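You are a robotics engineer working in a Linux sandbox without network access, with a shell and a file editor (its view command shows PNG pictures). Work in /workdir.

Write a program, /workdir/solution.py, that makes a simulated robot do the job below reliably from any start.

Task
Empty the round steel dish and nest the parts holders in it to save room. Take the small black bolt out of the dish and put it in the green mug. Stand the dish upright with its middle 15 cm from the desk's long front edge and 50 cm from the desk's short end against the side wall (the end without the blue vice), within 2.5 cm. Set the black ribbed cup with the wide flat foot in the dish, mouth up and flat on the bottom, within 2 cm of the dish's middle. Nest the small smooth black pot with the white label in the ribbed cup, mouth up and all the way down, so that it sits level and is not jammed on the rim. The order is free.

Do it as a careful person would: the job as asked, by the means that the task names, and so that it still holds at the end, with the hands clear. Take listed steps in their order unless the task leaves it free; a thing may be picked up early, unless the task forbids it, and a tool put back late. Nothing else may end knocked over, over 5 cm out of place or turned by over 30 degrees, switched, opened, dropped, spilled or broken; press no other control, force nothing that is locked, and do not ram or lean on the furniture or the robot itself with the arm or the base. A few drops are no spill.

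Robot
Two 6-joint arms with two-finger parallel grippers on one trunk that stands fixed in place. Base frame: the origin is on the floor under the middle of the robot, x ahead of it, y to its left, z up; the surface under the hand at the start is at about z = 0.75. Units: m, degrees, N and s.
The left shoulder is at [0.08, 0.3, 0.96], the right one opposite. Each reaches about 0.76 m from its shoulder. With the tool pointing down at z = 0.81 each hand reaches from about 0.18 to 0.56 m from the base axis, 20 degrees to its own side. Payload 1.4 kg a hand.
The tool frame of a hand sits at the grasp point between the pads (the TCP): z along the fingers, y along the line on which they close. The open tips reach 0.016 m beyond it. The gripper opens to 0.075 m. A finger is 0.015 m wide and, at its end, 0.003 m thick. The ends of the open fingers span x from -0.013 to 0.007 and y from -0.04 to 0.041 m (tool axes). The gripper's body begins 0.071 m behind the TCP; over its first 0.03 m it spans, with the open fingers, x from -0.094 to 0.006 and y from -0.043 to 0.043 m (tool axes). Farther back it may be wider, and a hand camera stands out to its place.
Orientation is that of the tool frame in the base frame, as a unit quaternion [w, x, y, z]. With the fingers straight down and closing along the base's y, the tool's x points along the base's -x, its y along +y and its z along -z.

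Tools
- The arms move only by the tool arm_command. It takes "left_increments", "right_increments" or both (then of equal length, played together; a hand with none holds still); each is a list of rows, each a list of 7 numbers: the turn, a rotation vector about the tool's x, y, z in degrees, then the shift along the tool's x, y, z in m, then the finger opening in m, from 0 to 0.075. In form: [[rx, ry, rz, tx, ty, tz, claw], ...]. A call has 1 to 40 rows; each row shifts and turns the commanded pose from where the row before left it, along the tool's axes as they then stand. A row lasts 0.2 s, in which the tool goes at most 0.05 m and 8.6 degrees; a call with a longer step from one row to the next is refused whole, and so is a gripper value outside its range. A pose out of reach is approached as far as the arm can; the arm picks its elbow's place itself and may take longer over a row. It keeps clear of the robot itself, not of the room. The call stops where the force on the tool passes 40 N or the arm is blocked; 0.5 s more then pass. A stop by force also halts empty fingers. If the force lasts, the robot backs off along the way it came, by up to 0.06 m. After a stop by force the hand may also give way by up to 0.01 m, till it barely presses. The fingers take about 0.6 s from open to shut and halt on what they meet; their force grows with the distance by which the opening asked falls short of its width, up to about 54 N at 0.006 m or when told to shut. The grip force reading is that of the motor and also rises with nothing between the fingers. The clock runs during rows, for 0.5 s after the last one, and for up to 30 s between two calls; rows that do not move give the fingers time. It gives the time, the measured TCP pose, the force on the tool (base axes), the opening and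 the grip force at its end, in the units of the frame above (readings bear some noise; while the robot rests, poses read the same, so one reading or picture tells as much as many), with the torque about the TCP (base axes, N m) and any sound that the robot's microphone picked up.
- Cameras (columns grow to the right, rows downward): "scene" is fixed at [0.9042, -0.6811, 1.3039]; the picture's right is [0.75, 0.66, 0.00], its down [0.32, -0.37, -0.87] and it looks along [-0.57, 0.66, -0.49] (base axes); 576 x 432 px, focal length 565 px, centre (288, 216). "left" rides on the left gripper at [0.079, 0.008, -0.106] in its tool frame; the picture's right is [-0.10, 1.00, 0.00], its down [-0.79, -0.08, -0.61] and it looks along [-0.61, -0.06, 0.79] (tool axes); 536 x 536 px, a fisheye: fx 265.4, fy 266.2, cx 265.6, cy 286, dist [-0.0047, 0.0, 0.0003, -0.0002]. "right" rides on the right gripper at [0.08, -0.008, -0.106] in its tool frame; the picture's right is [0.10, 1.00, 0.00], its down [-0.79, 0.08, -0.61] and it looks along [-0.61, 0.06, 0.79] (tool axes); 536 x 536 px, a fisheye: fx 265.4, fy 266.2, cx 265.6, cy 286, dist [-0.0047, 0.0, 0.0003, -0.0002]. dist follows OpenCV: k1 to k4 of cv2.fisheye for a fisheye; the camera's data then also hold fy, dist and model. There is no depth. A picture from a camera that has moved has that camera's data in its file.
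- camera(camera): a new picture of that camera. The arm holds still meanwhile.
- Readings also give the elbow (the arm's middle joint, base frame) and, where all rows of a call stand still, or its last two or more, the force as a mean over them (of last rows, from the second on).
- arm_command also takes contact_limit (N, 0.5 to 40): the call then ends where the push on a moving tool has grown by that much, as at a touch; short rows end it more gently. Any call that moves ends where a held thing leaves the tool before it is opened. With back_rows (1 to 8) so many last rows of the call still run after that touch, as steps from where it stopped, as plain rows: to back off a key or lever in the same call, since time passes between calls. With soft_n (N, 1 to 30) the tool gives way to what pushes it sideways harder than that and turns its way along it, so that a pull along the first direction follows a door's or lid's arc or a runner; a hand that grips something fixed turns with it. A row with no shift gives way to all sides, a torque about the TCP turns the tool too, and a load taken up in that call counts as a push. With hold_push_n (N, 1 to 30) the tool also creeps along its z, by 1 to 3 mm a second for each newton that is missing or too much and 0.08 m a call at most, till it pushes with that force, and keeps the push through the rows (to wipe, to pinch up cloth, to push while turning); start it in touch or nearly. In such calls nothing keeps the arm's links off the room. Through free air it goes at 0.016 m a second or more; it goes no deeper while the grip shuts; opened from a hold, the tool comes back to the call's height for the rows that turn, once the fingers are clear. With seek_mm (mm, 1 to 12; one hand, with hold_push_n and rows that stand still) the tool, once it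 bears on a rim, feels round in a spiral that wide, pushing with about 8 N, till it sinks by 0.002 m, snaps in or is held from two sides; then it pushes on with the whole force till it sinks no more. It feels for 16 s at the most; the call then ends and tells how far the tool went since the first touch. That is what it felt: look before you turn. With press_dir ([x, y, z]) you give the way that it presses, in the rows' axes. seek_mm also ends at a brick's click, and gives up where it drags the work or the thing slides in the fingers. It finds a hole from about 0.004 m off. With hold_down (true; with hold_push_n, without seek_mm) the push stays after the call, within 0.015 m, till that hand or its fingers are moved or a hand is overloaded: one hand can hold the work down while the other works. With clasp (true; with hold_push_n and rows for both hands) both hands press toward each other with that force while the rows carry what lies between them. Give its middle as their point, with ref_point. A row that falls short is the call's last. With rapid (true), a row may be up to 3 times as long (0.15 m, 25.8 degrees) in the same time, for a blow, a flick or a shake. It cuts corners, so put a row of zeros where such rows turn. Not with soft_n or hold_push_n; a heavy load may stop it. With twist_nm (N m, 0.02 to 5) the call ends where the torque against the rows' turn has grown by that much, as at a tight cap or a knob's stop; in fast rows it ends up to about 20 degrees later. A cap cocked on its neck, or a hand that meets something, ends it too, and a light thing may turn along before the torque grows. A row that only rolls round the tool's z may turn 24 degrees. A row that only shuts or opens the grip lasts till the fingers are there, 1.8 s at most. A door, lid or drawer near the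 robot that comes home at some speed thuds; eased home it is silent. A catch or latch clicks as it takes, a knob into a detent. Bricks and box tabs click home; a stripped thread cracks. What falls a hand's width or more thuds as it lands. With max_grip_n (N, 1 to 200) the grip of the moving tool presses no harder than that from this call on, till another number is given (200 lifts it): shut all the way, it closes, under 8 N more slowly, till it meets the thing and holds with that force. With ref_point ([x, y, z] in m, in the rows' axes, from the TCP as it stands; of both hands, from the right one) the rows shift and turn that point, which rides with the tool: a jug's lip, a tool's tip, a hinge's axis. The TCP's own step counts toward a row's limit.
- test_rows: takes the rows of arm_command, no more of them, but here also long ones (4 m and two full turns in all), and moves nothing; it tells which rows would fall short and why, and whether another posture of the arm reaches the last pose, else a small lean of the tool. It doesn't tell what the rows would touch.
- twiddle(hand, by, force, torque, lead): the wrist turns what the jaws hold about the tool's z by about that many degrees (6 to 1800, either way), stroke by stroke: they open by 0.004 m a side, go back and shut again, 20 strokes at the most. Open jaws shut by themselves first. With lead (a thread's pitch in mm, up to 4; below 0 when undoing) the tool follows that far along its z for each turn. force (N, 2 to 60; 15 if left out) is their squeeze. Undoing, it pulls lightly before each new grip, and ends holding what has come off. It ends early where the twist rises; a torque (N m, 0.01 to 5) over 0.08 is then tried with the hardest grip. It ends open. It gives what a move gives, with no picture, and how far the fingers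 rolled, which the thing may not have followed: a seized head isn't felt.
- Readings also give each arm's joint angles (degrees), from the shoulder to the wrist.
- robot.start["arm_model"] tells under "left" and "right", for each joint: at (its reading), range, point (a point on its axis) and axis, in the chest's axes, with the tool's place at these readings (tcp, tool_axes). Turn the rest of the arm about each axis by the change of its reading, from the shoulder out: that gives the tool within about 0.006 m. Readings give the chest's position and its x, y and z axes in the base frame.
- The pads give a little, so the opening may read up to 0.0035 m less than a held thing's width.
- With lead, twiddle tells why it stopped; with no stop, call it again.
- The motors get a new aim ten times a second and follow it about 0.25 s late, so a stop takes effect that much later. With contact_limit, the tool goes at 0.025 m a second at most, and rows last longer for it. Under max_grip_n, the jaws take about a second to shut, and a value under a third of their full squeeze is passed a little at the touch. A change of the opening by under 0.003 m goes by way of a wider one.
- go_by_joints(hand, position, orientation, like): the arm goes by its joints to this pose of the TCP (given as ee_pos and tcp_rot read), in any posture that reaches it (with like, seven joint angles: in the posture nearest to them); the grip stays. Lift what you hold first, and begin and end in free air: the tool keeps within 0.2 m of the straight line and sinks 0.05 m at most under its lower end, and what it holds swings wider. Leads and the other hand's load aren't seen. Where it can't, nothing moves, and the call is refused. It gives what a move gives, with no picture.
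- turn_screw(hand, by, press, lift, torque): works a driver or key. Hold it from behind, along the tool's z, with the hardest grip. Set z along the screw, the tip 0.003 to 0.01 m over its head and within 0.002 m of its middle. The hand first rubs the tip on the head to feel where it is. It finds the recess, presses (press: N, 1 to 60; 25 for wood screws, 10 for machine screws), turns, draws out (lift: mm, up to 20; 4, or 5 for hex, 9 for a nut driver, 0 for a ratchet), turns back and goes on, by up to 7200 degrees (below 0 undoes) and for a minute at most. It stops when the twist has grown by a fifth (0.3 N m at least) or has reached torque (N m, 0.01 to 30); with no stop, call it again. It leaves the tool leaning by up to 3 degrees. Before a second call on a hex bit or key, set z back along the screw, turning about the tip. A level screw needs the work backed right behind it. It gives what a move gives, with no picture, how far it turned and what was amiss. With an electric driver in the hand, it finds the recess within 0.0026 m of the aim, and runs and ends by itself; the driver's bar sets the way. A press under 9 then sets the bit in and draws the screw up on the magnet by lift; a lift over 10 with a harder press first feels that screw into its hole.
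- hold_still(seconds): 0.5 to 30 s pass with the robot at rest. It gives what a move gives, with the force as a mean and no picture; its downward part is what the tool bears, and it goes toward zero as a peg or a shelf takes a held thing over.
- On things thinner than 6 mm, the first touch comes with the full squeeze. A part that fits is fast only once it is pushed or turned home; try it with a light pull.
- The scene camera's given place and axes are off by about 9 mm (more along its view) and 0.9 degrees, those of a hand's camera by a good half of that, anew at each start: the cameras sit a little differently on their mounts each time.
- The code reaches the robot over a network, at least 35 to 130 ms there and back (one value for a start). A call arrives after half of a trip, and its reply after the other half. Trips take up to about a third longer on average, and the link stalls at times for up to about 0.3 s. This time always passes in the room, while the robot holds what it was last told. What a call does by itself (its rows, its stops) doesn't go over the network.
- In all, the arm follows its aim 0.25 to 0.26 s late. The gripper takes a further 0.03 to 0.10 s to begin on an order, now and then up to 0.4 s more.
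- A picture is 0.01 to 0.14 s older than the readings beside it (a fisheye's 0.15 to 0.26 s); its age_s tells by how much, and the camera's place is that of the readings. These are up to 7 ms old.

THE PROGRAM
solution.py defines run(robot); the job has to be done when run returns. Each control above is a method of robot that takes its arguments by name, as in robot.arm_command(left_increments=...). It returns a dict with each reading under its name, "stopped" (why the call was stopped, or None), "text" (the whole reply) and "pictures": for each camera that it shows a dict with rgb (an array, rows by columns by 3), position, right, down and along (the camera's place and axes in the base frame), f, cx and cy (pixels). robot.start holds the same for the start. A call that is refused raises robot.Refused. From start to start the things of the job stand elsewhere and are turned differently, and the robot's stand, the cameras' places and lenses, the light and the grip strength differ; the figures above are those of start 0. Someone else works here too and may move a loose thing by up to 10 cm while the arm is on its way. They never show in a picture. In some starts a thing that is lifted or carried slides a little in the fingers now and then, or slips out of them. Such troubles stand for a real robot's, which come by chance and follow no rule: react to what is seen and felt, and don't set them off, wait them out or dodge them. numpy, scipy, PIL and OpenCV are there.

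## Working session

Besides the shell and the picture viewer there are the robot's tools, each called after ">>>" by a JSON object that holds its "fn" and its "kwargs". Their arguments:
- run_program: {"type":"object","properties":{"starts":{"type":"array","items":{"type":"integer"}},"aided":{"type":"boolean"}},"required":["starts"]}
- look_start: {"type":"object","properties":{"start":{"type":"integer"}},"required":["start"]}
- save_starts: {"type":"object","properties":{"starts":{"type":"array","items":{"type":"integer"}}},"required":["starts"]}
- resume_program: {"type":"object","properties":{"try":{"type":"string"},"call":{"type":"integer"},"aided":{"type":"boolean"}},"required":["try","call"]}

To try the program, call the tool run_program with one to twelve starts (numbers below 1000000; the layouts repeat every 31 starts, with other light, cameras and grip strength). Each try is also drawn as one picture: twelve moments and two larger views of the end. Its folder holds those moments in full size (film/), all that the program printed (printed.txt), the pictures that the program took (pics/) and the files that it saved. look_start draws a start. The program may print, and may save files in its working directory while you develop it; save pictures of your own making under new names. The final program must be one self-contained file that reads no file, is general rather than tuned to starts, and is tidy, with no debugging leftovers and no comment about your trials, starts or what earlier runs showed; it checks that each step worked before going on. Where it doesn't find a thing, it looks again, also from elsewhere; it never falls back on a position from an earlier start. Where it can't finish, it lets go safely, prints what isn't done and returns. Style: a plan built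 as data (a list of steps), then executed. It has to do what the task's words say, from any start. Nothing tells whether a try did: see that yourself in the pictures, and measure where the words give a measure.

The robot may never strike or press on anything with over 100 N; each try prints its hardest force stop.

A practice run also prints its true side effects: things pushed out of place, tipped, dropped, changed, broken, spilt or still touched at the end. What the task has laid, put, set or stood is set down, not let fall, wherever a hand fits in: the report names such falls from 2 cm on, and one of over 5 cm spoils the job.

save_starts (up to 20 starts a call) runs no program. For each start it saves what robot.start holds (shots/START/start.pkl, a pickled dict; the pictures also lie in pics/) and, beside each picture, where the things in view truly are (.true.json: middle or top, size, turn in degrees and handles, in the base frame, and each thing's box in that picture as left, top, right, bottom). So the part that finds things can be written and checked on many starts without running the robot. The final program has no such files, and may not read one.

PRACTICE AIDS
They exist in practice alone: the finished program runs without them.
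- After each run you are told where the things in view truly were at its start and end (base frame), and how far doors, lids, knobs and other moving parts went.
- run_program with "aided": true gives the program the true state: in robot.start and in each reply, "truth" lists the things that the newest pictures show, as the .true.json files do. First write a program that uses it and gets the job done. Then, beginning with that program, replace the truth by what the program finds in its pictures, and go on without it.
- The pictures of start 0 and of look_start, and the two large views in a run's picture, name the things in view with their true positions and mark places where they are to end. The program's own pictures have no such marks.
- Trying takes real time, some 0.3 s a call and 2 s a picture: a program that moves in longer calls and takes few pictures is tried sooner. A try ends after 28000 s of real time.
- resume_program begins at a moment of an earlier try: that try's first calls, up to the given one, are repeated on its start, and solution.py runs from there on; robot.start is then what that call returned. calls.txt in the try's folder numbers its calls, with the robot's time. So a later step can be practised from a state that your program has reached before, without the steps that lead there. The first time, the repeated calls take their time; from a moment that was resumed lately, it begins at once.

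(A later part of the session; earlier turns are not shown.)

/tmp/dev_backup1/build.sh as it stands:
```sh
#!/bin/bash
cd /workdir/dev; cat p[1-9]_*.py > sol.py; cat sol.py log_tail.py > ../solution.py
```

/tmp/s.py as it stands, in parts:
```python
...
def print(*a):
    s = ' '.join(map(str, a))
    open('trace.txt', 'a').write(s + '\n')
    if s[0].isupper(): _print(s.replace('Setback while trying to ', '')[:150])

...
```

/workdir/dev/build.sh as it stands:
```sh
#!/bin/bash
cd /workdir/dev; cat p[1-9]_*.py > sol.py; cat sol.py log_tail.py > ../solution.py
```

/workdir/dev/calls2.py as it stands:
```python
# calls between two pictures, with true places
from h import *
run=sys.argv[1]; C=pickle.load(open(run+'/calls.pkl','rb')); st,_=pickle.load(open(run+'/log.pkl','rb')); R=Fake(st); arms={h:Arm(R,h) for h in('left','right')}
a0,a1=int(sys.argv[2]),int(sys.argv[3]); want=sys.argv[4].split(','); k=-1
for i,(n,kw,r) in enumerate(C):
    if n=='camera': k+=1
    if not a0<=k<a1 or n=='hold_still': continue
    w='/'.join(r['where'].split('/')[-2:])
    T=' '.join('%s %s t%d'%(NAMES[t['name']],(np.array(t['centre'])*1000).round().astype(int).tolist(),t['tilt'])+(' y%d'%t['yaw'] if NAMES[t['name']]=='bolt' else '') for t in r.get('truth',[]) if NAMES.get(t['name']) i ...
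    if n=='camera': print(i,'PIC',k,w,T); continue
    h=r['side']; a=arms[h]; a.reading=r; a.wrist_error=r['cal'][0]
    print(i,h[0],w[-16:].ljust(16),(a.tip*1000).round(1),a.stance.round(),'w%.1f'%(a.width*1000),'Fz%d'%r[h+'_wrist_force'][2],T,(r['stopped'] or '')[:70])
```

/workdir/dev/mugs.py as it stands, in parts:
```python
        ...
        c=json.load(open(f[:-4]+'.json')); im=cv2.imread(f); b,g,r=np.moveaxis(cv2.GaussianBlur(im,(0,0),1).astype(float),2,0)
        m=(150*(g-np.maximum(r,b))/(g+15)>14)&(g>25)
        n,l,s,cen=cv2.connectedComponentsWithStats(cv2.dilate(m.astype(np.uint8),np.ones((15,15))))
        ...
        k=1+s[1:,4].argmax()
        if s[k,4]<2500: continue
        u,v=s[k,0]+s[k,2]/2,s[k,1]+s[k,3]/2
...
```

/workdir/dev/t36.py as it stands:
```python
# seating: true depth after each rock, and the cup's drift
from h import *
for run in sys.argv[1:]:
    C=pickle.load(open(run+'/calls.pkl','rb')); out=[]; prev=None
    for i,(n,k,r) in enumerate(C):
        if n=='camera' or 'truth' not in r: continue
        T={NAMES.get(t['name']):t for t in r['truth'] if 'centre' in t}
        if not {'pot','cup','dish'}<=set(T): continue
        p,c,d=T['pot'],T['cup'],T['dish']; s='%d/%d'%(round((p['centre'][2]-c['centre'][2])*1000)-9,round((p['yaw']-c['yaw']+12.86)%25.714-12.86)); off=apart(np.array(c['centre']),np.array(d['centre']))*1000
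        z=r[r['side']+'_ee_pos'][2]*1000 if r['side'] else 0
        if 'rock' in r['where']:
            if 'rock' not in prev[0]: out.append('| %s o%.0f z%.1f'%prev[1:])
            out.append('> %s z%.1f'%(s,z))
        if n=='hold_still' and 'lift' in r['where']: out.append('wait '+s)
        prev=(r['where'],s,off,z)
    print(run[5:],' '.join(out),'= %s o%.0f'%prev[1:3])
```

```bash
cd /workdir && cp dev/sol.py solution.py && cp dev/sol.py dev/good_044.py && md5sum solution.py && (cd dev && python3 t36.py ../runs/043_start85 ../runs/043_start82)
```

```text
59664ac6fa49ebffbf1cd047f7eb930d  solution.py
ns/043_start85 | 0/0 o0 z810.0 > 0/0 z809.9 wait 7/0 | 0/1 o4 z809.4 > 1/1 z810.2 = 0/1 o6
ns/043_start82 | 4/6 o3 z807.9 > 1/-1 z804.8 wait 5/-1 | 0/0 o5 z800.4 > 1/-1 z800.4 = 0/0 o7
```

>>> {"fn": "run_program", "kwargs": {"starts": [92,93,94,95,96,97,98,99,100,101,102,103]}}

```text
start 92: the program ran to its end; ended at 299 s after 256 calls; force stops 0; side effects: none; picture: runs/044_start92/film.png
truly, at the start (base frame, m): short five-millimetre bolt middle [0.51, -0.091, 0.767], turned -90.0 degrees; mug middle [0.423, -0.256, 0.797], turned -115.0 degrees; steel parts dish middle [0.51, -0.08, 0.771], turned -90.0 degrees; desk front strip top [0.495, -0.55, 0.75], turned -90.0 degrees; ribbed end cap middle [0.503, 0.322, 0.762], turned -176.0 degrees; small black pot middle [0.482, 0.232, 0.767], turned 124.0 degrees; medium eight-millimetre bolt middle [0.658, 0.223, 0.755], turned -80.0 degrees; cross screwdriver middle [0.665, -0.5, 0.765], turned -82.0 degrees; long eight-millimetre bolt middle [0.651, 0.513, 0.755], turned -100.0 degrees; short eight-millimetre bolt middle [0.716, 0.499, 0.755], turned -60.0 degrees;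 vented controller lid middle [0.709, -0.072, 0.784], turned -61.0 degrees; black controller box middle [0.716, -0.069, 0.766], turned -69.0 degrees; yellow bolt middle [0.665, -0.64, 0.768], turned -78.0 degrees; yellow nut middle [0.665, -0.64, 0.764], turned -78.0 degrees
truly, at the end (base frame, m): mug middle [0.423, -0.257, 0.797], turned -116.0 degrees; steel parts dish middle [0.523, 0.097, 0.771], turned -70.0 degrees; desk front strip top [0.495, -0.55, 0.75], turned -90.0 degrees; ribbed end cap middle [0.521, 0.099, 0.776], turned 140.0 degrees; small black pot middle [0.521, 0.099, 0.785], turned 114.0 degrees
truly, parts that move: controller power button slides from 0 (shut) to 2 (open) mm: -0 at the start, -0 to -0 on the way, -0 at the end
All done.

start 93: the program ran to its end; ended at 320 s after 271 calls; force stops 0; side effects: none; picture: runs/044_start93/film.png
truly, at the start (base frame, m): short five-millimetre bolt middle [0.51, -0.091, 0.767], turned -90.0 degrees; mug middle [0.502, -0.349, 0.797], turned -79.0 degrees; steel parts dish middle [0.51, -0.08, 0.771], turned -90.0 degrees; desk front strip top [0.495, -0.55, 0.75], turned -90.0 degrees; ribbed end cap middle [0.563, 0.26, 0.762], turned 111.0 degrees; small black pot middle [0.405, 0.206, 0.767], turned -80.0 degrees; medium eight-millimetre bolt middle [0.658, 0.223, 0.755], turned -80.0 degrees; cross screwdriver middle [0.665, -0.5, 0.765], turned -82.0 degrees; long eight-millimetre bolt middle [0.651, 0.513, 0.755], turned -100.0 degrees; short eight-millimetre bolt middle [0.716, 0.499, 0.755], turned -60.0 degrees; vented controller lid middle [0.709, -0.072, 0.784], turned -61.0 degrees; black controller box middle [0.716, -0.069, 0.766],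 turned -69.0 degrees; yellow bolt middle [0.665, -0.64, 0.768], turned -78.0 degrees; yellow nut middle [0.665, -0.64, 0.764], turned -78.0 degrees
truly, at the end (base frame, m): mug middle [0.502, -0.349, 0.797], turned -79.0 degrees; steel parts dish middle [0.519, 0.099, 0.771], turned -71.0 degrees; desk front strip top [0.495, -0.55, 0.75], turned -90.0 degrees; ribbed end cap middle [0.513, 0.105, 0.776], turned 90.0 degrees; small black pot middle [0.513, 0.104, 0.785], turned -90.0 degrees
truly, parts that move: controller power button slides from 0 (shut) to 2 (open) mm: -0 at the start, -0 to -0 on the way, -0 at the end
All done.

start 94: the program ran to its end; ended at 315 s after 281 calls; force stops 0; side effects: none; picture: runs/044_start94/film.png
truly, at the start (base frame, m): short five-millimetre bolt middle [0.51, -0.091, 0.767], turned -90.0 degrees; mug middle [0.521, -0.288, 0.797], turned -106.0 degrees; steel parts dish middle [0.51, -0.08, 0.771], turned -90.0 degrees; desk front strip top [0.495, -0.55, 0.75], turned -90.0 degrees; ribbed end cap middle [0.566, 0.252, 0.762], turned 51.0 degrees; small black pot middle [0.435, 0.286, 0.767], turned 64.0 degrees; medium eight-millimetre bolt middle [0.658, 0.223, 0.755], turned -80.0 degrees; cross screwdriver middle [0.665, -0.5, 0.765], turned -82.0 degrees; long eight-millimetre bolt middle [0.651, 0.513, 0.755], turned -100.0 degrees; short eight-millimetre bolt middle [0.716, 0.499, 0.755], turned -60.0 degrees; vented controller lid middle [0.709, -0.072, 0.784], turned -61.0 degrees; black controller box middle [0.716, -0.069, 0.766], turned -69.0 degrees; yellow bolt middle [0.665, -0.64, 0.768], turned -78.0 degrees; yellow nut middle [0.665, -0.64, 0.764], turned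 -78.0 degrees
truly, at the end (base frame, m): mug middle [0.52, -0.289, 0.797], turned -106.0 degrees; steel parts dish middle [0.521, 0.099, 0.771], turned -75.0 degrees; desk front strip top [0.495, -0.55, 0.75], turned -90.0 degrees; ribbed end cap middle [0.52, 0.101, 0.776], turned 18.0 degrees; small black pot middle [0.52, 0.101, 0.785], turned 44.0 degrees
truly, parts that move: controller power button slides from 0 (shut) to 2 (open) mm: -0 at the start, -0 to -0 on the way, -0 at the end
Setback while trying to set the ribbed cup in the dish: the cup is not where it was
All done.

start 95: the program ran to its end; ended at 328 s after 278 calls; force stops 0; side effects: none; picture: runs/044_start95/film.png
truly, at the start (base frame, m): short five-millimetre bolt middle [0.51, -0.091, 0.767], turned -90.0 degrees; mug middle [0.533, -0.375, 0.797], turned 139.0 degrees; steel parts dish middle [0.51, -0.08, 0.771], turned -90.0 degrees; desk front strip top [0.495, -0.55, 0.75], turned -90.0 degrees; ribbed end cap middle [0.596, 0.266, 0.762], turned -5.0 degrees; small black pot middle [0.452, 0.251, 0.767], turned 91.0 degrees; medium eight-millimetre bolt middle [0.658, 0.223, 0.755], turned -80.0 degrees; cross screwdriver middle [0.665, -0.5, 0.765], turned -82.0 degrees; long eight-millimetre bolt middle [0.651, 0.513, 0.755], turned -100.0 degrees; short eight-millimetre bolt middle [0.716, 0.499, 0.755], turned -60.0 degrees; vented controller lid middle [0.709, -0.072, 0.784], turned -61.0 degrees; black controller box middle [0.716, -0.069, 0.766], turned -69.0 degrees; yellow bolt middle [0.665, -0.64, 0.768], turned -78.0 degrees; yellow nut middle [0.665, -0.64, 0.764], turned -78.0 degrees
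truly, at the end (base frame, m): mug middle [0.533, -0.375, 0.797], turned 140.0 degrees; steel parts dish middle [0.52, 0.1, 0.771], turned -72.0 degrees; desk front strip top [0.495, -0.55, 0.75], turned -90.0 degrees; ribbed end cap middle [0.52, 0.098, 0.776], turned -32.0 degrees; small black pot middle [0.52, 0.098, 0.785], turned 71.0 degrees
truly, parts that move: controller power button slides from 0 (shut) to 2 (open) mm: -0 at the start, -0 to -0 on the way, -0 at the end
Setback while trying to set the ribbed cup in the dish: the cup is not where it was
All done.

start 96: the program ran to its end; ended at 361 s after 298 calls; force stops 0; side effects: none; picture: runs/044_start96/film.png
truly, at the start (base frame, m): short five-millimetre bolt middle [0.56, -0.041, 0.767], turned -90.0 degrees; mug middle [0.476, -0.192, 0.797], turned 126.0 degrees; steel parts dish middle [0.56, -0.03, 0.771], turned -90.0 degrees; desk front strip top [0.545, -0.5, 0.75], turned -90.0 degrees; ribbed end cap middle [0.599, 0.308, 0.762], turned -113.0 degrees; small black pot middle [0.476, 0.397, 0.767], turned 121.0 degrees; medium eight-millimetre bolt middle [0.708, 0.273, 0.755], turned -80.0 degrees; cross screwdriver middle [0.715, -0.45, 0.765], turned -82.0 degrees; long eight-millimetre bolt middle [0.701, 0.563, 0.755], turned -100.0 degrees; yellow bolt middle [0.715, -0.59, 0.768], turned -78.0 degrees; yellow nut middle [0.715, -0.59, 0.764], turned -78.0 degrees
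truly, at the end (base frame, m): mug middle [0.476, -0.192, 0.797], turned 126.0 degrees; steel parts dish middle [0.57, 0.153, 0.771], turned -69.0 degrees; desk front strip top [0.545, -0.5, 0.75], turned -90.0 degrees; ribbed end cap middle [0.574, 0.153, 0.776], turned -138.0 degrees; small black pot middle [0.574, 0.153, 0.785], turned 93.0 degrees
truly, parts that move: controller power button slides from 0 (shut) to 2 (open) mm: -0 at the start, -0 to -0 on the way, -0 at the end
Setback while trying to nest the pot in the cup: the pot is not where it was
All done.

start 97: the program ran to its end; ended at 355 s after 282 calls; force stops 0; side effects: none; picture: runs/044_start97/film.png
truly, at the start (base frame, m): short five-millimetre bolt middle [0.261, -0.39, 0.767], turned -135.0 degrees; mug middle [0.038, -0.511, 0.797], turned 95.0 degrees; steel parts dish middle [0.269, -0.382, 0.771], turned -135.0 degrees; ribbed end cap middle [0.651, -0.089, 0.762], turned 102.0 degrees; small black pot middle [0.535, -0.028, 0.767], turned 178.0 degrees; controller power button middle [0.416, -0.472, 0.768], slid to -0.0 (shut 0.0, open 0.002); medium eight-millimetre bolt middle [0.587, -0.273, 0.755], turned -125.0 degrees; vented controller lid middle [0.415, -0.517, 0.784], turned -106.0 degrees; black controller box middle [0.422, -0.52, 0.766], turned -114.0 degrees; long six-millimetre bolt middle [0.607, -0.448, 0.754], turned 65.0 degrees; black controller box cord middle [0.668, -0.417, 0.764]; short six-millimetre bolt middle [0.63, -0.486, 0.754], turned 15.0 degrees; six-millimetre nut middle [0.668, -0.477, 0.752], turned -118.0 degrees; controller plug middle [0.826, -0.402, 0.88], turned -135.0 degrees
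truly, at the end (base frame, m): mug middle [0.037, -0.511, 0.797], turned 96.0 degrees; steel parts dish middle [0.405, -0.261, 0.771], turned -100.0 degrees; ribbed end cap middle [0.402, -0.263, 0.776], turned 82.0 degrees; small black pot middle [0.402, -0.263, 0.785], turned 159.0 degrees; vented controller lid middle [0.415, -0.517, 0.784], turned -106.0 degrees; black controller box middle [0.422, -0.52, 0.766], turned -114.0 degrees; medium eight-millimetre bolt middle [0.587, -0.273, 0.755], turned -125.0 degrees; long six-millimetre bolt middle [0.607, -0.448, 0.754], turned 65.0 degrees; short six-millimetre bolt middle [0.63, -0.486, 0.754], turned 15.0 degrees
truly, parts that move: controller power button slides from 0 (shut) to 2 (open) mm: -0 at the start, -0 to -0 on the way, -0 at the end
Setback while trying to survey the desk: the cup was not seen
All done.

start 98: the program ran to its end; ended at 317 s after 275 calls; force stops 0; side effects: none; picture: runs/044_start98/film.png
truly, at the start (base frame, m): short five-millimetre bolt middle [0.51, -0.141, 0.767], turned -90.0 degrees; mug middle [0.47, -0.382, 0.797], turned 67.0 degrees; steel parts dish middle [0.51, -0.13, 0.771], turned -90.0 degrees; desk front strip top [0.495, -0.6, 0.75], turned -90.0 degrees; ribbed end cap middle [0.613, 0.328, 0.762], turned -47.0 degrees; small black pot middle [0.481, 0.228, 0.767], turned -56.0 degrees; medium eight-millimetre bolt middle [0.658, 0.173, 0.755], turned -80.0 degrees; long eight-millimetre bolt middle [0.651, 0.463, 0.755], turned -100.0 degrees; vented controller lid middle [0.709, -0.122, 0.784], turned -61.0 degrees; short eight-millimetre bolt middle [0.716, 0.449, 0.755], turned -60.0 degrees; cross screwdriver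 middle [0.665, -0.55, 0.765], turned -82.0 degrees; black controller box middle [0.716, -0.119, 0.766], turned -69.0 degrees; chalk stub middle [0.769, 0.488, 0.755], turned -66.0 degrees
truly, at the end (base frame, m): mug middle [0.47, -0.382, 0.797], turned 67.0 degrees; steel parts dish middle [0.518, 0.045, 0.771], turned -68.0 degrees; desk front strip top [0.495, -0.6, 0.75], turned -90.0 degrees; ribbed end cap middle [0.518, 0.043, 0.776], turned -76.0 degrees; small black pot middle [0.518, 0.043, 0.785], turned -75.0 degrees
truly, parts that move: controller power button slides from 0 (shut) to 2 (open) mm: -0 at the start, -0 to -0 on the way, -0 at the end
All done.

start 99: the program ran to its end; ended at 396 s after 319 calls; force stops 0; side effects: none; picture: runs/044_start99/film.png
truly, at the start (base frame, m): short five-millimetre bolt middle [0.46, -0.141, 0.767], turned -90.0 degrees; mug middle [0.505, -0.314, 0.797], turned -20.0 degrees; steel parts dish middle [0.46, -0.13, 0.771], turned -90.0 degrees; desk front strip top [0.445, -0.6, 0.75], turned -90.0 degrees; ribbed end cap middle [0.378, 0.26, 0.762], turned 174.0 degrees; small black pot middle [0.498, 0.237, 0.767], turned 117.0 degrees; medium eight-millimetre bolt middle [0.608, 0.173, 0.755], turned -80.0 degrees; long eight-millimetre bolt middle [0.601, 0.463, 0.755], turned -100.0 degrees; vented controller lid middle [0.659, -0.122, 0.784], turned -61.0 degrees; controller power button middle [0.628, -0.09, 0.768], slid to -0.0 (shut 0.0, open 0.002); short eight-millimetre bolt middle [0.666, 0.449, 0.755], turned -60.0 degrees; cross screwdriver middle [0.615, -0.55, 0.765], turned -82.0 degrees; black controller box middle [0.666, -0.119, 0.766],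 turned -69.0 degrees; chalk stub middle [0.719, 0.488, 0.755], turned -66.0 degrees; chalk stick middle [0.751, 0.478, 0.755], turned -80.0 degrees; black controller box cord middle [0.767, 0.128, 0.764]
truly, at the end (base frame, m): mug middle [0.505, -0.314, 0.797], turned -20.0 degrees; steel parts dish middle [0.473, 0.05, 0.771], turned -69.0 degrees; desk front strip top [0.445, -0.6, 0.75], turned -90.0 degrees; ribbed end cap middle [0.472, 0.05, 0.776], turned 158.0 degrees; small black pot middle [0.472, 0.05, 0.785], turned 132.0 degrees; long eight-millimetre bolt middle [0.601, 0.463, 0.755], turned -100.0 degrees; medium eight-millimetre bolt middle [0.608, 0.173, 0.755], turned -80.0 degrees
truly, parts that move: controller power button slides from 0 (shut) to 2 (open) mm: -0 at the start, -0 to -0 on the way, -0 at the end
Setback while trying to nest the pot in the cup: the fingers did not get hold of the pot
Setback while trying to nest the pot in the cup: the pot is not where it was
All done.

start 100: the program ran to its end; ended at 301 s after 259 calls; force stops 0; side effects: none; picture: runs/044_start100/film.png
truly, at the start (base frame, m): short five-millimetre bolt middle [0.51, -0.091, 0.767], turned -90.0 degrees; mug middle [0.558, -0.238, 0.797], turned -20.0 degrees; steel parts dish middle [0.51, -0.08, 0.771], turned -90.0 degrees; desk front strip top [0.495, -0.55, 0.75], turned -90.0 degrees; ribbed end cap middle [0.447, 0.382, 0.762], turned 117.0 degrees; small black pot middle [0.407, 0.252, 0.767], turned 98.0 degrees; cross screwdriver middle [0.665, -0.5, 0.765], turned -82.0 degrees; vented controller lid middle [0.709, -0.072, 0.784], turned -61.0 degrees; black controller box middle [0.716, -0.069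, 0.766], turned -69.0 degrees; yellow bolt middle [0.665, -0.64, 0.768], turned -78.0 degrees; yellow nut middle [0.665, -0.64, 0.764], turned -78.0 degrees
truly, at the end (base frame, m): mug middle [0.558, -0.238, 0.797], turned -20.0 degrees; steel parts dish middle [0.52, 0.099, 0.771], turned -70.0 degrees; desk front strip top [0.495, -0.55, 0.75], turned -90.0 degrees; ribbed end cap middle [0.522, 0.097, 0.776], turned 77.0 degrees; small black pot middle [0.522, 0.097, 0.785], turned 77.0 degrees
truly, parts that move: controller power button slides from 0 (shut) to 2 (open) mm: -0 at the start, -0 to -0 on the way, -0 at the end
All done.

start 101: the program ran to its end; ended at 352 s after 281 calls; force stops 0; side effects: none; picture: runs/044_start101/film.png
truly, at the start (base frame, m): short five-millimetre bolt middle [0.46, -0.091, 0.767], turned -90.0 degrees; mug middle [0.529, -0.273, 0.797], turned -141.0 degrees; steel parts dish middle [0.46, -0.08, 0.771], turned -90.0 degrees; desk front strip top [0.445, -0.55, 0.75], turned -90.0 degrees; ribbed end cap middle [0.403, 0.249, 0.762], turned 113.0 degrees; small black pot middle [0.366, 0.35, 0.767], turned -58.0 degrees; medium eight-millimetre bolt middle [0.608, 0.223, 0.755], turned -80.0 degrees; cross screwdriver middle [0.615, -0.5, 0.765], turned -82.0 degrees; long eight-millimetre bolt middle [0.601, 0.513, 0.755], turned -100.0 degrees; vented controller lid middle [0.659, -0.072, 0.784], turned -61.0 degrees; short eight-millimetre bolt middle [0.666, 0.499, 0.755], turned -60.0 degrees; black controller box middle [0.666, -0.069, 0.766], turned -69.0 degrees; black controller box cord middle [0.767, 0.178, 0.764]; yellow bolt middle [0.615, -0.64, 0.768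], turned -78.0 degrees; yellow nut middle [0.615, -0.64, 0.764], turned -78.0 degrees; long six-millimetre bolt middle [0.745, 0.113, 0.754], turned 110.0 degrees
truly, at the end (base frame, m): mug middle [0.529, -0.273, 0.797], turned -142.0 degrees; steel parts dish middle [0.474, 0.096, 0.771], turned -74.0 degrees; desk front strip top [0.445, -0.55, 0.75], turned -90.0 degrees; ribbed end cap middle [0.473, 0.1, 0.776], turned 95.0 degrees; small black pot middle [0.473, 0.1, 0.785], turned -85.0 degrees; medium eight-millimetre bolt middle [0.608, 0.223, 0.755], turned -80.0 degrees; cross screwdriver middle [0.615, -0.5, 0.765], turned -82.0 degrees; long eight-millimetre bolt middle [0.601, 0.513, 0.755], turned -100.0 degrees
truly, parts that move: controller power button slides from 0 (shut) to 2 (open) mm: -0 at the start, -0 to -0 on the way, -0 at the end
All done.

start 102: the program ran to its end; ended at 301 s after 259 calls; force stops 0; side effects: none; picture: runs/044_start102/film.png
truly, at the start (base frame, m): short five-millimetre bolt middle [0.46, -0.091, 0.767], turned -90.0 degrees; mug middle [0.48, -0.323, 0.797], turned -61.0 degrees; steel parts dish middle [0.46, -0.08, 0.771], turned -90.0 degrees; desk front strip top [0.445, -0.55, 0.75], turned -90.0 degrees; ribbed end cap middle [0.441, 0.354, 0.762], turned 137.0 degrees; small black pot middle [0.354, 0.254, 0.767], turned -93.0 degrees; cross screwdriver middle [0.615, -0.5, 0.765], turned -82.0 degrees; vented controller lid middle [0.659, -0.072, 0.784], turned -61.0 degrees; black controller box middle [0.666, -0.069, 0.766], turned -69.0 degrees; yellow bolt middle [0.615, -0.64, 0.768], turned -78.0 degrees; yellow nut middle [0.615, -0.64, 0.764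], turned -78.0 degrees
truly, at the end (base frame, m): mug middle [0.48, -0.323, 0.797], turned -61.0 degrees; steel parts dish middle [0.472, 0.101, 0.771], turned -76.0 degrees; desk front strip top [0.445, -0.55, 0.75], turned -90.0 degrees; ribbed end cap middle [0.476, 0.103, 0.776], turned 93.0 degrees; small black pot middle [0.476, 0.103, 0.785], turned -113.0 degrees; medium eight-millimetre bolt middle [0.608, 0.223, 0.755], turned -80.0 degrees; cross screwdriver middle [0.615, -0.5, 0.765], turned -82.0 degrees; long eight-millimetre bolt middle [0.601, 0.513, 0.755], turned -100.0 degrees
truly, parts that move: controller power button slides from 0 (shut) to 2 (open) mm: -0 at the start, -0 to -0 on the way, -0 at the end
All done.

start 103: the program ran to its end; ended at 324 s after 277 calls; force stops 0; side effects: none; picture: runs/044_start103/film.png
truly, at the start (base frame, m): short five-millimetre bolt middle [0.261, -0.46, 0.767], turned -135.0 degrees; mug middle [0.099, -0.53, 0.797], turned -49.0 degrees; steel parts dish middle [0.269, -0.453, 0.771], turned -135.0 degrees; ribbed end cap middle [0.584, -0.223, 0.762], turned 114.0 degrees; small black pot middle [0.486, -0.135, 0.767], turned -71.0 degrees; vented controller lid middle [0.415, -0.588, 0.784], turned -106.0 degrees; black controller box middle [0.422, -0.59, 0.766], turned -114.0 degrees; cross screwdriver middle [0.081, -0.859, 0.765], turned -127.0 degrees; medium spanner middle [0.113, -0.99, 0.754], turned -73.0 degrees; long six-millimetre bolt middle [0.607, -0.518, 0.754], turned 65.0 degrees
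truly, at the end (base frame, m): mug middle [0.099, -0.53, 0.797], turned -49.0 degrees; steel parts dish middle [0.406, -0.333, 0.771], turned -104.0 degrees; ribbed end cap middle [0.41, -0.336, 0.776], turned 104.0 degrees; small black pot middle [0.41, -0.336, 0.785], turned -102.0 degrees; vented controller lid middle [0.415, -0.588, 0.784], turned -106.0 degrees; black controller box middle [0.422, -0.59, 0.766], turned -114.0 degrees; medium eight-millimetre bolt middle [0.587, -0.343, 0.755], turned -125.0 degrees; long six-millimetre bolt middle [0.607, -0.518, 0.754], turned 65.0 degrees
truly, parts that move: controller power button slides from 0 (shut) to 2 (open) mm: -0 at the start, -0 to -0 on the way, -0 at the end
Setback while trying to set the ribbed cup in the dish: the cup is not where it was
All done.
```

```bash
cd /workdir && sed -i 's/>14)&(g>25)/>9)\&(g>25)/; s/s\[k,4\]<2500/s[k,4]<1500/' dev/mugs.py && python3 dev/mugs.py /tmp/mugs044.png $(ls -d runs/044_start* | sort -t t -k3 -n); ls runs/044_start99/pics/*.png | xargs -n1 basename | tr '\n' ' '; python3 - <<'EOF'
import glob,os,cv2,numpy as np
fs=[f for f in sorted(glob.glob('/workdir/runs/044_start99/pics/*.png')) if 195<=int(os.path.basename(f)[:3])<=300]
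ims=[]
for f in fs[:18]:
    im=cv2.resize(cv2.imread(f),(268,268),interpolation=cv2.INTER_AREA); cv2.putText(im,os.path.basename(f)[:-4],(3,16),0,.5,(0,0,255),1); ims.append(im)
while len(ims)%6: ims.append(ims[0]*0)
cv2.imwrite('/tmp/m99.png',np.vstack([np.hstack(ims[i:i+6]) for i in range(0,len(ims),6)]))
EOF
```

```text
000_left.png 000_right.png 000_scene.png 006_left.png 009_left.png 013_left.png 020_right.png 024_right.png 027_right.png 031_right.png 041_right.png 048_right.png 057_right.png 084_right.png 091_right.png 116_right.png 121_right.png 126_right.png 134_right.png 166_right.png 176_left.png 183_left.png 194_left.png 199_left.png 221_left.png 225_left.png 234_left.png 256_left.png 260_left.png 263_left.png 270_right.png 273_right.png 276_right.png 280_right.png 286_left.png 289_left.png 297_left.png 307_left.png 314_left.png 334_left.png 344_left.png 350_left.png 355_right.png 
```

View /tmp/mugs044.png

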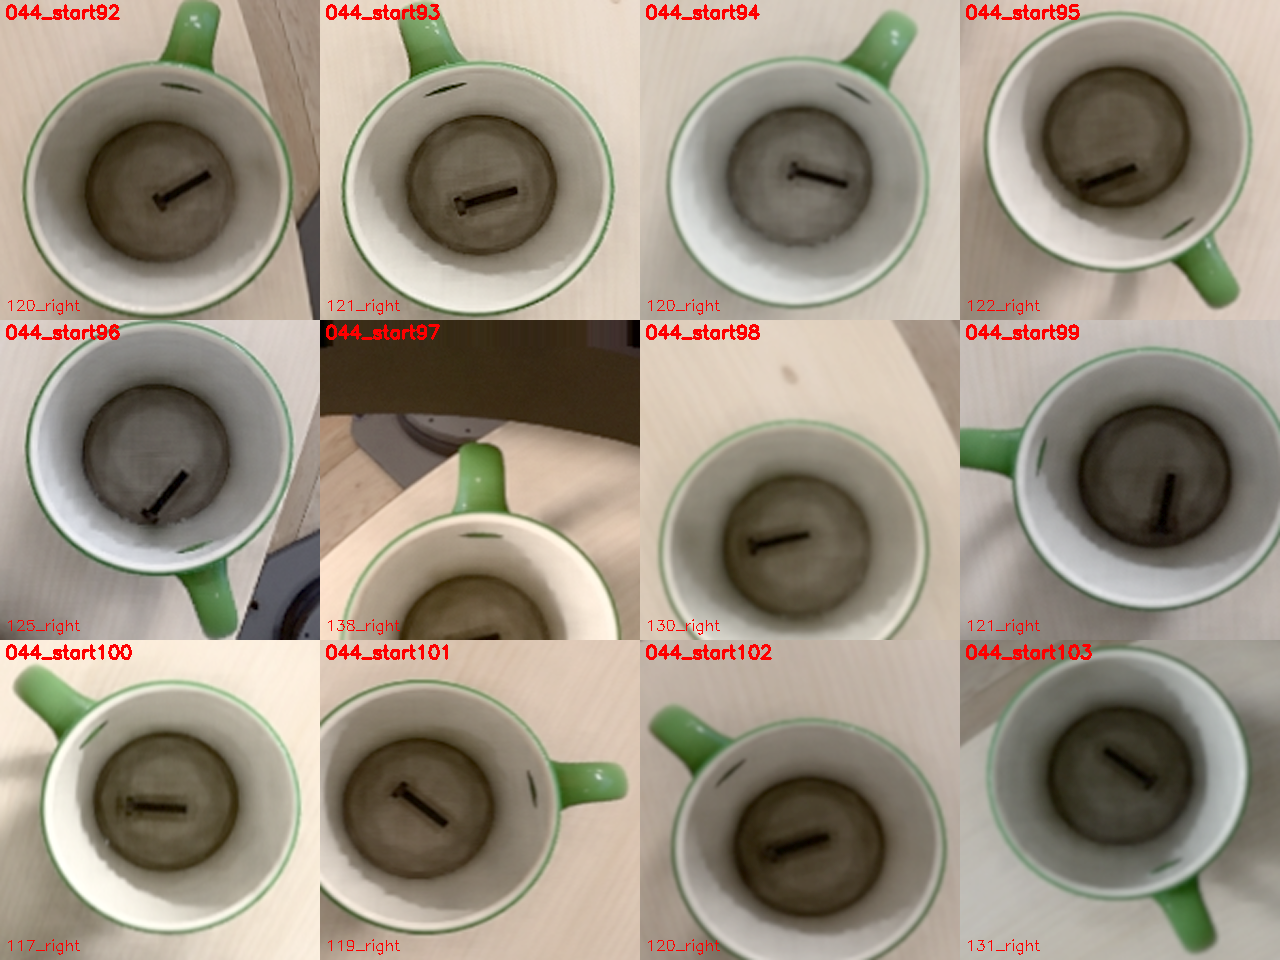

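View /tmp/m99.png

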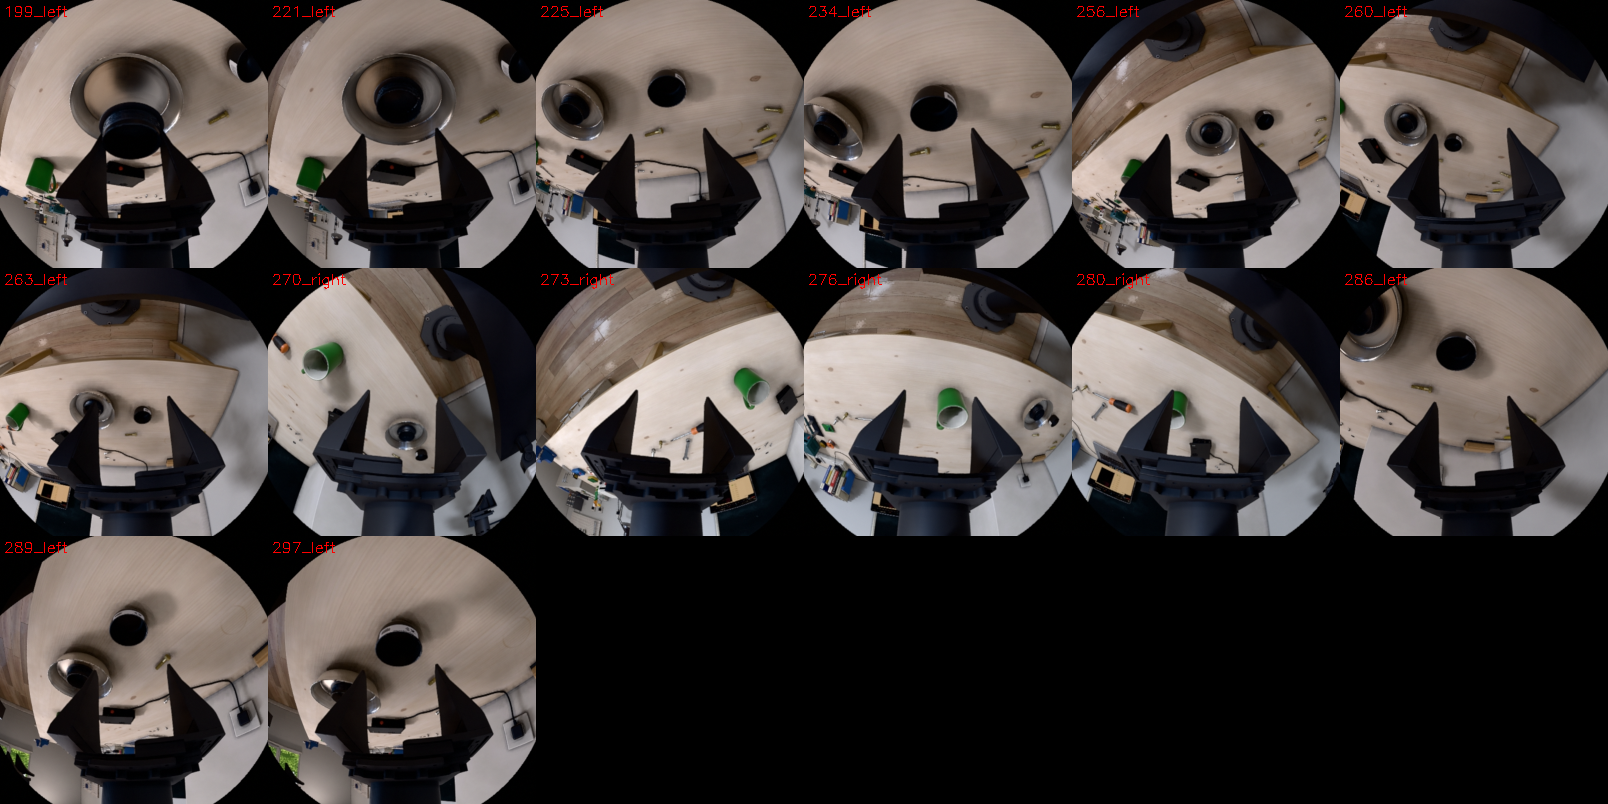

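```bash
cd /workdir && bash dev/build.sh
```

```text
(no output)
```

>>> {"fn": "run_program", "kwargs": {"starts": [99], "aided": true}}

```text
start 99: the program ran to its end; ended at 308 s after 259 calls; force stops 0; side effects: none; picture: runs/045_start99/film.png
truly, at the start (base frame, m): short five-millimetre bolt middle [0.46, -0.141, 0.767], turned -90.0 degrees; mug middle [0.505, -0.314, 0.797], turned -20.0 degrees; steel parts dish middle [0.46, -0.13, 0.771], turned -90.0 degrees; desk front strip top [0.445, -0.6, 0.75], turned -90.0 degrees; ribbed end cap middle [0.378, 0.26, 0.762], turned 174.0 degrees; small black pot middle [0.498, 0.237, 0.767], turned 117.0 degrees; medium eight-millimetre bolt middle [0.608, 0.173, 0.755], turned -80.0 degrees; long eight-millimetre bolt middle [0.601, 0.463, 0.755], turned -100.0 degrees; vented controller lid middle [0.659, -0.122, 0.784], turned -61.0 degrees; controller power button middle [0.628, -0.09, 0.768], slid to -0.0 (shut 0.0, open 0.002); short eight-millimetre bolt middle [0.666, 0.449, 0.755], turned -60.0 degrees; cross screwdriver middle [0.615, -0.55, 0.765], turned -82.0 degrees; black controller box middle [0.666, -0.119, 0.766], turned -69.0 degrees; chalk stub middle [0.719, 0.488, 0.755], turned -66.0 degrees; chalk stick middle [0.751, 0.478, 0.755], turned -80.0 degrees; black controller box cord middle [0.767, 0.128, 0.764]
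truly, at the end (base frame, m): mug middle [0.503, -0.315, 0.797], turned -22.0 degrees; steel parts dish middle [0.471, 0.047, 0.771], turned -69.0 degrees; desk front strip top [0.445, -0.6, 0.75], turned -90.0 degrees; ribbed end cap middle [0.471, 0.049, 0.776], turned 147.0 degrees; small black pot middle [0.471, 0.049, 0.785], turned 96.0 degrees; long eight-millimetre bolt middle [0.601, 0.463, 0.755], turned -100.0 degrees; medium eight-millimetre bolt middle [0.608, 0.173, 0.755], turned -80.0 degrees
truly, parts that move: controller power button slides from 0 (shut) to 2 (open) mm: -0 at the start, -0 to -0 on the way, -0 at the end
All done.
```

View /workdir/runs/044_start97/pics/138_right.png

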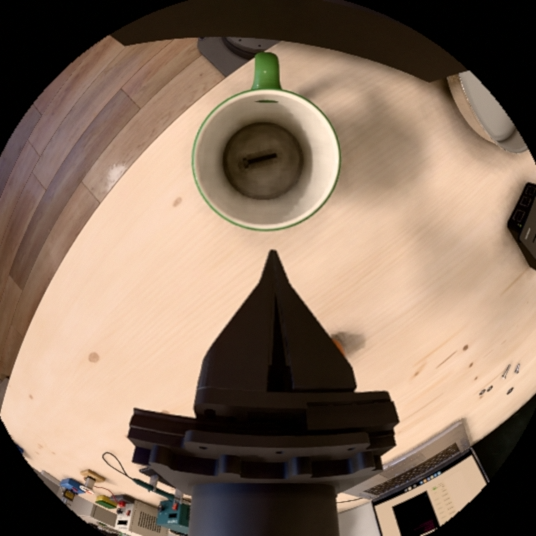

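```bash
cd /workdir && sed -n 224,250p runs/044_start99/calls.txt; python3 dev/calls2.py runs/045_start99 23 25 pot | head -14; cat > solution.py <<'EOF'
import numpy as np
def show(tag, r):
    print(tag, np.round(r['left_ee_pos'], 4), round(r['left_width'], 4), [(t['centre'], t['tilt']) for t in r.get('truth', []) if t['name'] == 'small black pot'])
def run(robot):
    r = robot.start; show('start', r)
    robot.camera(camera='left'); show('pic', robot.hold_still(seconds=0.5))
    show('shut', robot.arm_command(left_increments=[[0] * 7] * 2))
    robot.camera(camera='left'); show('pic', robot.hold_still(seconds=0.5))
EOF
```

```text
224 266.5 s camera
225 268.5 s arm_command
226 269.4 s arm_command
227 270.7 s hold_still
228 270.8 s camera
229 272.1 s arm_command
230 273.4 s hold_still
231 273.5 s camera
232 275.8 s arm_command
233 276.6 s arm_command
234 279.1 s arm_command
235 280.0 s arm_command
236 281.3 s hold_still
237 281.4 s camera
238 285.1 s arm_command
239 286.4 s hold_still
240 286.5 s camera
241 288.4 s arm_command
242 289.8 s hold_still
243 289.9 s camera
244 291.6 s arm_command
245 292.9 s hold_still
246 293.0 s camera
247 305.0 s arm_command
248 308.1 s arm_command
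249 309.0 s arm_command
250 310.4 s hold_still
202 PIC 23 sight/look pot [498, 237, 767] t0
203 l take/creep       [493.3 240.  797. ] [-10.  15.   0.] w74.8 Fz1 pot [498, 237, 767] t0 
204 l take/creep       [495.  238.9 786.8] [-10.  15.   0.] w74.8 Fz0 pot [498, 237, 767] t0 
205 l take/creep       [492.8 238.6 778.8] [-10.  15.  -0.] w74.8 Fz2 pot [498, 237, 767] t0 
206 l take/creep       [494.2 238.1 768.9] [-10.  15.   0.] w74.8 Fz1 pot [498, 237, 767] t0 
207 l take/grip        [493.9 238.3 768.3] [-10.  15.   0.] w54.3 Fz1 pot [498, 237, 767] t0 
208 l lift/creep       [493.4 238.7 768.8] [-10.  15.   0.] w54.3 Fz-1 pot [497, 237, 767] t0 
209 l lift/creep       [486.8 239.8 773.7] [-10.  13.  -0.] w54.3 Fz-3 pot [490, 238, 772] t2 
210 l lift/creep       [494.5 239.  784.3] [-10.  15.  -0.] w54.3 Fz-1 pot [498, 236, 783] t0 
211 l lift/creep       [496.4 237.2 789. ] [-10.  16.   0.] w54.3 Fz0 pot [500, 236, 788] t0 
213 PIC 24 take/look pot [500, 236, 788] t0
214 l approach/travel  [470.4  54.5 844.6] [-30.  16.   0.] w54.3 Fz0 pot [473, 47, 843] t1 
215 l travel/settle    [466.5  56.3 836.6] [-30.  15.   0.] w54.3 Fz0 pot [469, 49, 835] t1 
```

```bash
cd /workdir && sed -n 195,224p runs/044_start99/calls.txt | tr '\n' ';'
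```

```text
195 235.0 s camera;196 237.7 s arm_command;197 238.5 s arm_command;198 239.4 s arm_command;199 240.2 s arm_command;200 241.1 s arm_command;201 241.9 s arm_command;202 242.7 s arm_command;203 244.1 s hold_still;204 244.2 s camera;205 247.5 s arm_command;206 248.3 s arm_command;207 249.1 s arm_command;208 250.0 s arm_command;209 251.4 s arm_command;210 252.9 s arm_command;211 253.7 s arm_command;212 254.5 s arm_command;213 255.4 s arm_command;214 256.2 s arm_command;215 257.0 s arm_command;216 258.0 s arm_command;217 258.8 s arm_command;218 259.6 s arm_command;219 260.5 s arm_command;220 261.3 s arm_command;221 262.2 s arm_command;222 265.0 s arm_command;223 266.3 s hold_still;224 266.5 s camera;
```

>>> {"fn": "resume_program", "kwargs": {"try": "044_start99", "call": 208, "aided": true}}

```text
start 99: the program ran to its end; ended at 254 s after 5 calls; force stops 0; side effects: black pot is still touched; picture: runs/046_start99/film.png
truly, at the start (base frame, m): short five-millimetre bolt middle [0.46, -0.141, 0.767], turned -90.0 degrees; mug middle [0.505, -0.314, 0.797], turned -20.0 degrees; steel parts dish middle [0.46, -0.13, 0.771], turned -90.0 degrees; desk front strip top [0.445, -0.6, 0.75], turned -90.0 degrees; ribbed end cap middle [0.378, 0.26, 0.762], turned 174.0 degrees; small black pot middle [0.498, 0.237, 0.767], turned 117.0 degrees; medium eight-millimetre bolt middle [0.608, 0.173, 0.755], turned -80.0 degrees; long eight-millimetre bolt middle [0.601, 0.463, 0.755], turned -100.0 degrees; vented controller lid middle [0.659, -0.122, 0.784], turned -61.0 degrees; controller power button middle [0.628, -0.09, 0.768], slid to -0.0 (shut 0.0, open 0.002); short eight-millimetre bolt middle [0.666, 0.449, 0.755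], turned -60.0 degrees; cross screwdriver middle [0.615, -0.55, 0.765], turned -82.0 degrees; black controller box middle [0.666, -0.119, 0.766], turned -69.0 degrees; chalk stub middle [0.719, 0.488, 0.755], turned -66.0 degrees; chalk stick middle [0.751, 0.478, 0.755], turned -80.0 degrees; black controller box cord middle [0.767, 0.128, 0.764]
truly, at the end (base frame, m): mug middle [0.505, -0.314, 0.797], turned -20.0 degrees; steel parts dish middle [0.472, 0.05, 0.771], turned -69.0 degrees; desk front strip top [0.445, -0.6, 0.75], turned -90.0 degrees; ribbed end cap middle [0.471, 0.051, 0.776], turned 154.0 degrees; small black pot middle [0.496, 0.202, 0.768], turned 152.0 degrees; medium eight-millimetre bolt middle [0.608, 0.173, 0.755], turned -80.0 degrees; long eight-millimetre bolt middle [0.601, 0.463, 0.755], turned -100.0 degrees; short eight-millimetre bolt middle [0.666, 0.449, 0.755], turned -60.0 degrees; black controller box cord middle [0.767, 0.128, 0.764]; chalk stub middle [0.719, 0.488, 0.755], turned -66.0 degrees; controller power button middle [0.628, -0.09, 0.768], slid to -0.0 (shut 0.0, open 0.002); chalk stick middle [0.751, 0.478, 0.755], turned -80.0 degrees; blackboard eraser middle [0.815, 0.41, 0.764], turned -84.0 degrees; vented controller lid middle [0.659, -0.122, 0.784], turned -61.0 degrees; black controller box middle [0.666, -0.119, 0.766], turned -69.0 degrees
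truly, parts that move: controller power button slides from 0 (shut) to 2 (open) mm: -0 at the start, -0 to -0 on the way, -0 at the end
start [0.4974 0.2395 0.7872] 0.0748 [([0.478, 0.192, 0.768], 4)]
pic [0.4952 0.2399 0.786 ] 0.0748 [([0.478, 0.192, 0.767], 0)]
shut [0.4972 0.2316 0.791 ] 0.0035 [([0.495, 0.202, 0.768], 2)]
pic [0.4973 0.2317 0.791 ] 0.0035 [([0.495, 0.202, 0.768], 2)]
```

```bash
cd /workdir && cat > solution.py <<'EOF'
import numpy as np
def show(tag, r):
    print(tag, np.round(r['left_ee_pos'], 4), round(r['left_width'], 4), [(t['centre'], t['tilt']) for t in r.get('truth', []) if t['name'] == 'small black pot'])
def run(robot):
    show('start', robot.start)
    for _ in range(3): show('later', robot.hold_still(seconds=0.5))
EOF
```

```text
(no output)
```

>>> {"fn": "resume_program", "kwargs": {"try": "044_start99", "call": 206, "aided": true}}

```text
start 99: the program ran to its end; ended at 252 s after 3 calls; force stops 0; side effects: none; picture: runs/047_start99/film.png
truly, at the start (base frame, m): short five-millimetre bolt middle [0.46, -0.141, 0.767], turned -90.0 degrees; mug middle [0.505, -0.314, 0.797], turned -20.0 degrees; steel parts dish middle [0.46, -0.13, 0.771], turned -90.0 degrees; desk front strip top [0.445, -0.6, 0.75], turned -90.0 degrees; ribbed end cap middle [0.378, 0.26, 0.762], turned 174.0 degrees; small black pot middle [0.498, 0.237, 0.767], turned 117.0 degrees; medium eight-millimetre bolt middle [0.608, 0.173, 0.755], turned -80.0 degrees; long eight-millimetre bolt middle [0.601, 0.463, 0.755], turned -100.0 degrees; vented controller lid middle [0.659, -0.122, 0.784], turned -61.0 degrees; controller power button middle [0.628, -0.09, 0.768], slid to -0.0 (shut 0.0, open 0.002); short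 eight-millimetre bolt middle [0.666, 0.449, 0.755], turned -60.0 degrees; cross screwdriver middle [0.615, -0.55, 0.765], turned -82.0 degrees; black controller box middle [0.666, -0.119, 0.766], turned -69.0 degrees; chalk stub middle [0.719, 0.488, 0.755], turned -66.0 degrees; chalk stick middle [0.751, 0.478, 0.755], turned -80.0 degrees; black controller box cord middle [0.767, 0.128, 0.764]
truly, at the end (base frame, m): short five-millimetre bolt middle [0.484, -0.295, 0.76], turned -105.0 degrees; mug middle [0.505, -0.314, 0.797], turned -20.0 degrees; steel parts dish middle [0.472, 0.05, 0.771], turned -69.0 degrees; desk front strip top [0.445, -0.6, 0.75], turned -90.0 degrees; ribbed end cap middle [0.471, 0.051, 0.776], turned 154.0 degrees; small black pot middle [0.474, 0.191, 0.767], turned 120.0 degrees; medium eight-millimetre bolt middle [0.608, 0.173, 0.755], turned -80.0 degrees; long eight-millimetre bolt middle [0.601, 0.463, 0.755], turned -100.0 degrees; black controller box cord middle [0.767, 0.128, 0.764]; controller power button middle [0.628, -0.09, 0.768], slid to -0.0 (shut 0.0, open 0.002); blackboard eraser middle [0.815, 0.41, 0.764], turned -84.0 degrees; vented controller lid middle [0.659, -0.122, 0.784], turned -61.0 degrees; black controller box middle [0.666, -0.119, 0.766], turned -69.0 degrees
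truly, parts that move: controller power button slides from 0 (shut) to 2 (open) mm: -0 at the start, -0 to -0 on the way, -0 at the end
start [0.4953 0.2401 0.8059] 0.0748 [([0.474, 0.191, 0.767], 0)]
later [0.4953 0.2404 0.806 ] 0.0748 [([0.474, 0.191, 0.767], 0)]
later [0.4953 0.2404 0.8059] 0.0748 [([0.474, 0.191, 0.767], 0)]
later [0.4952 0.2404 0.8058] 0.0748 [([0.474, 0.191, 0.767], 0)]
```

```bash
cd /workdir && cp dev/sol.py solution.py && md5sum solution.py dev/good_044.py
```

```text
59664ac6fa49ebffbf1cd047f7eb930d  solution.py
59664ac6fa49ebffbf1cd047f7eb930d  dev/good_044.py
```

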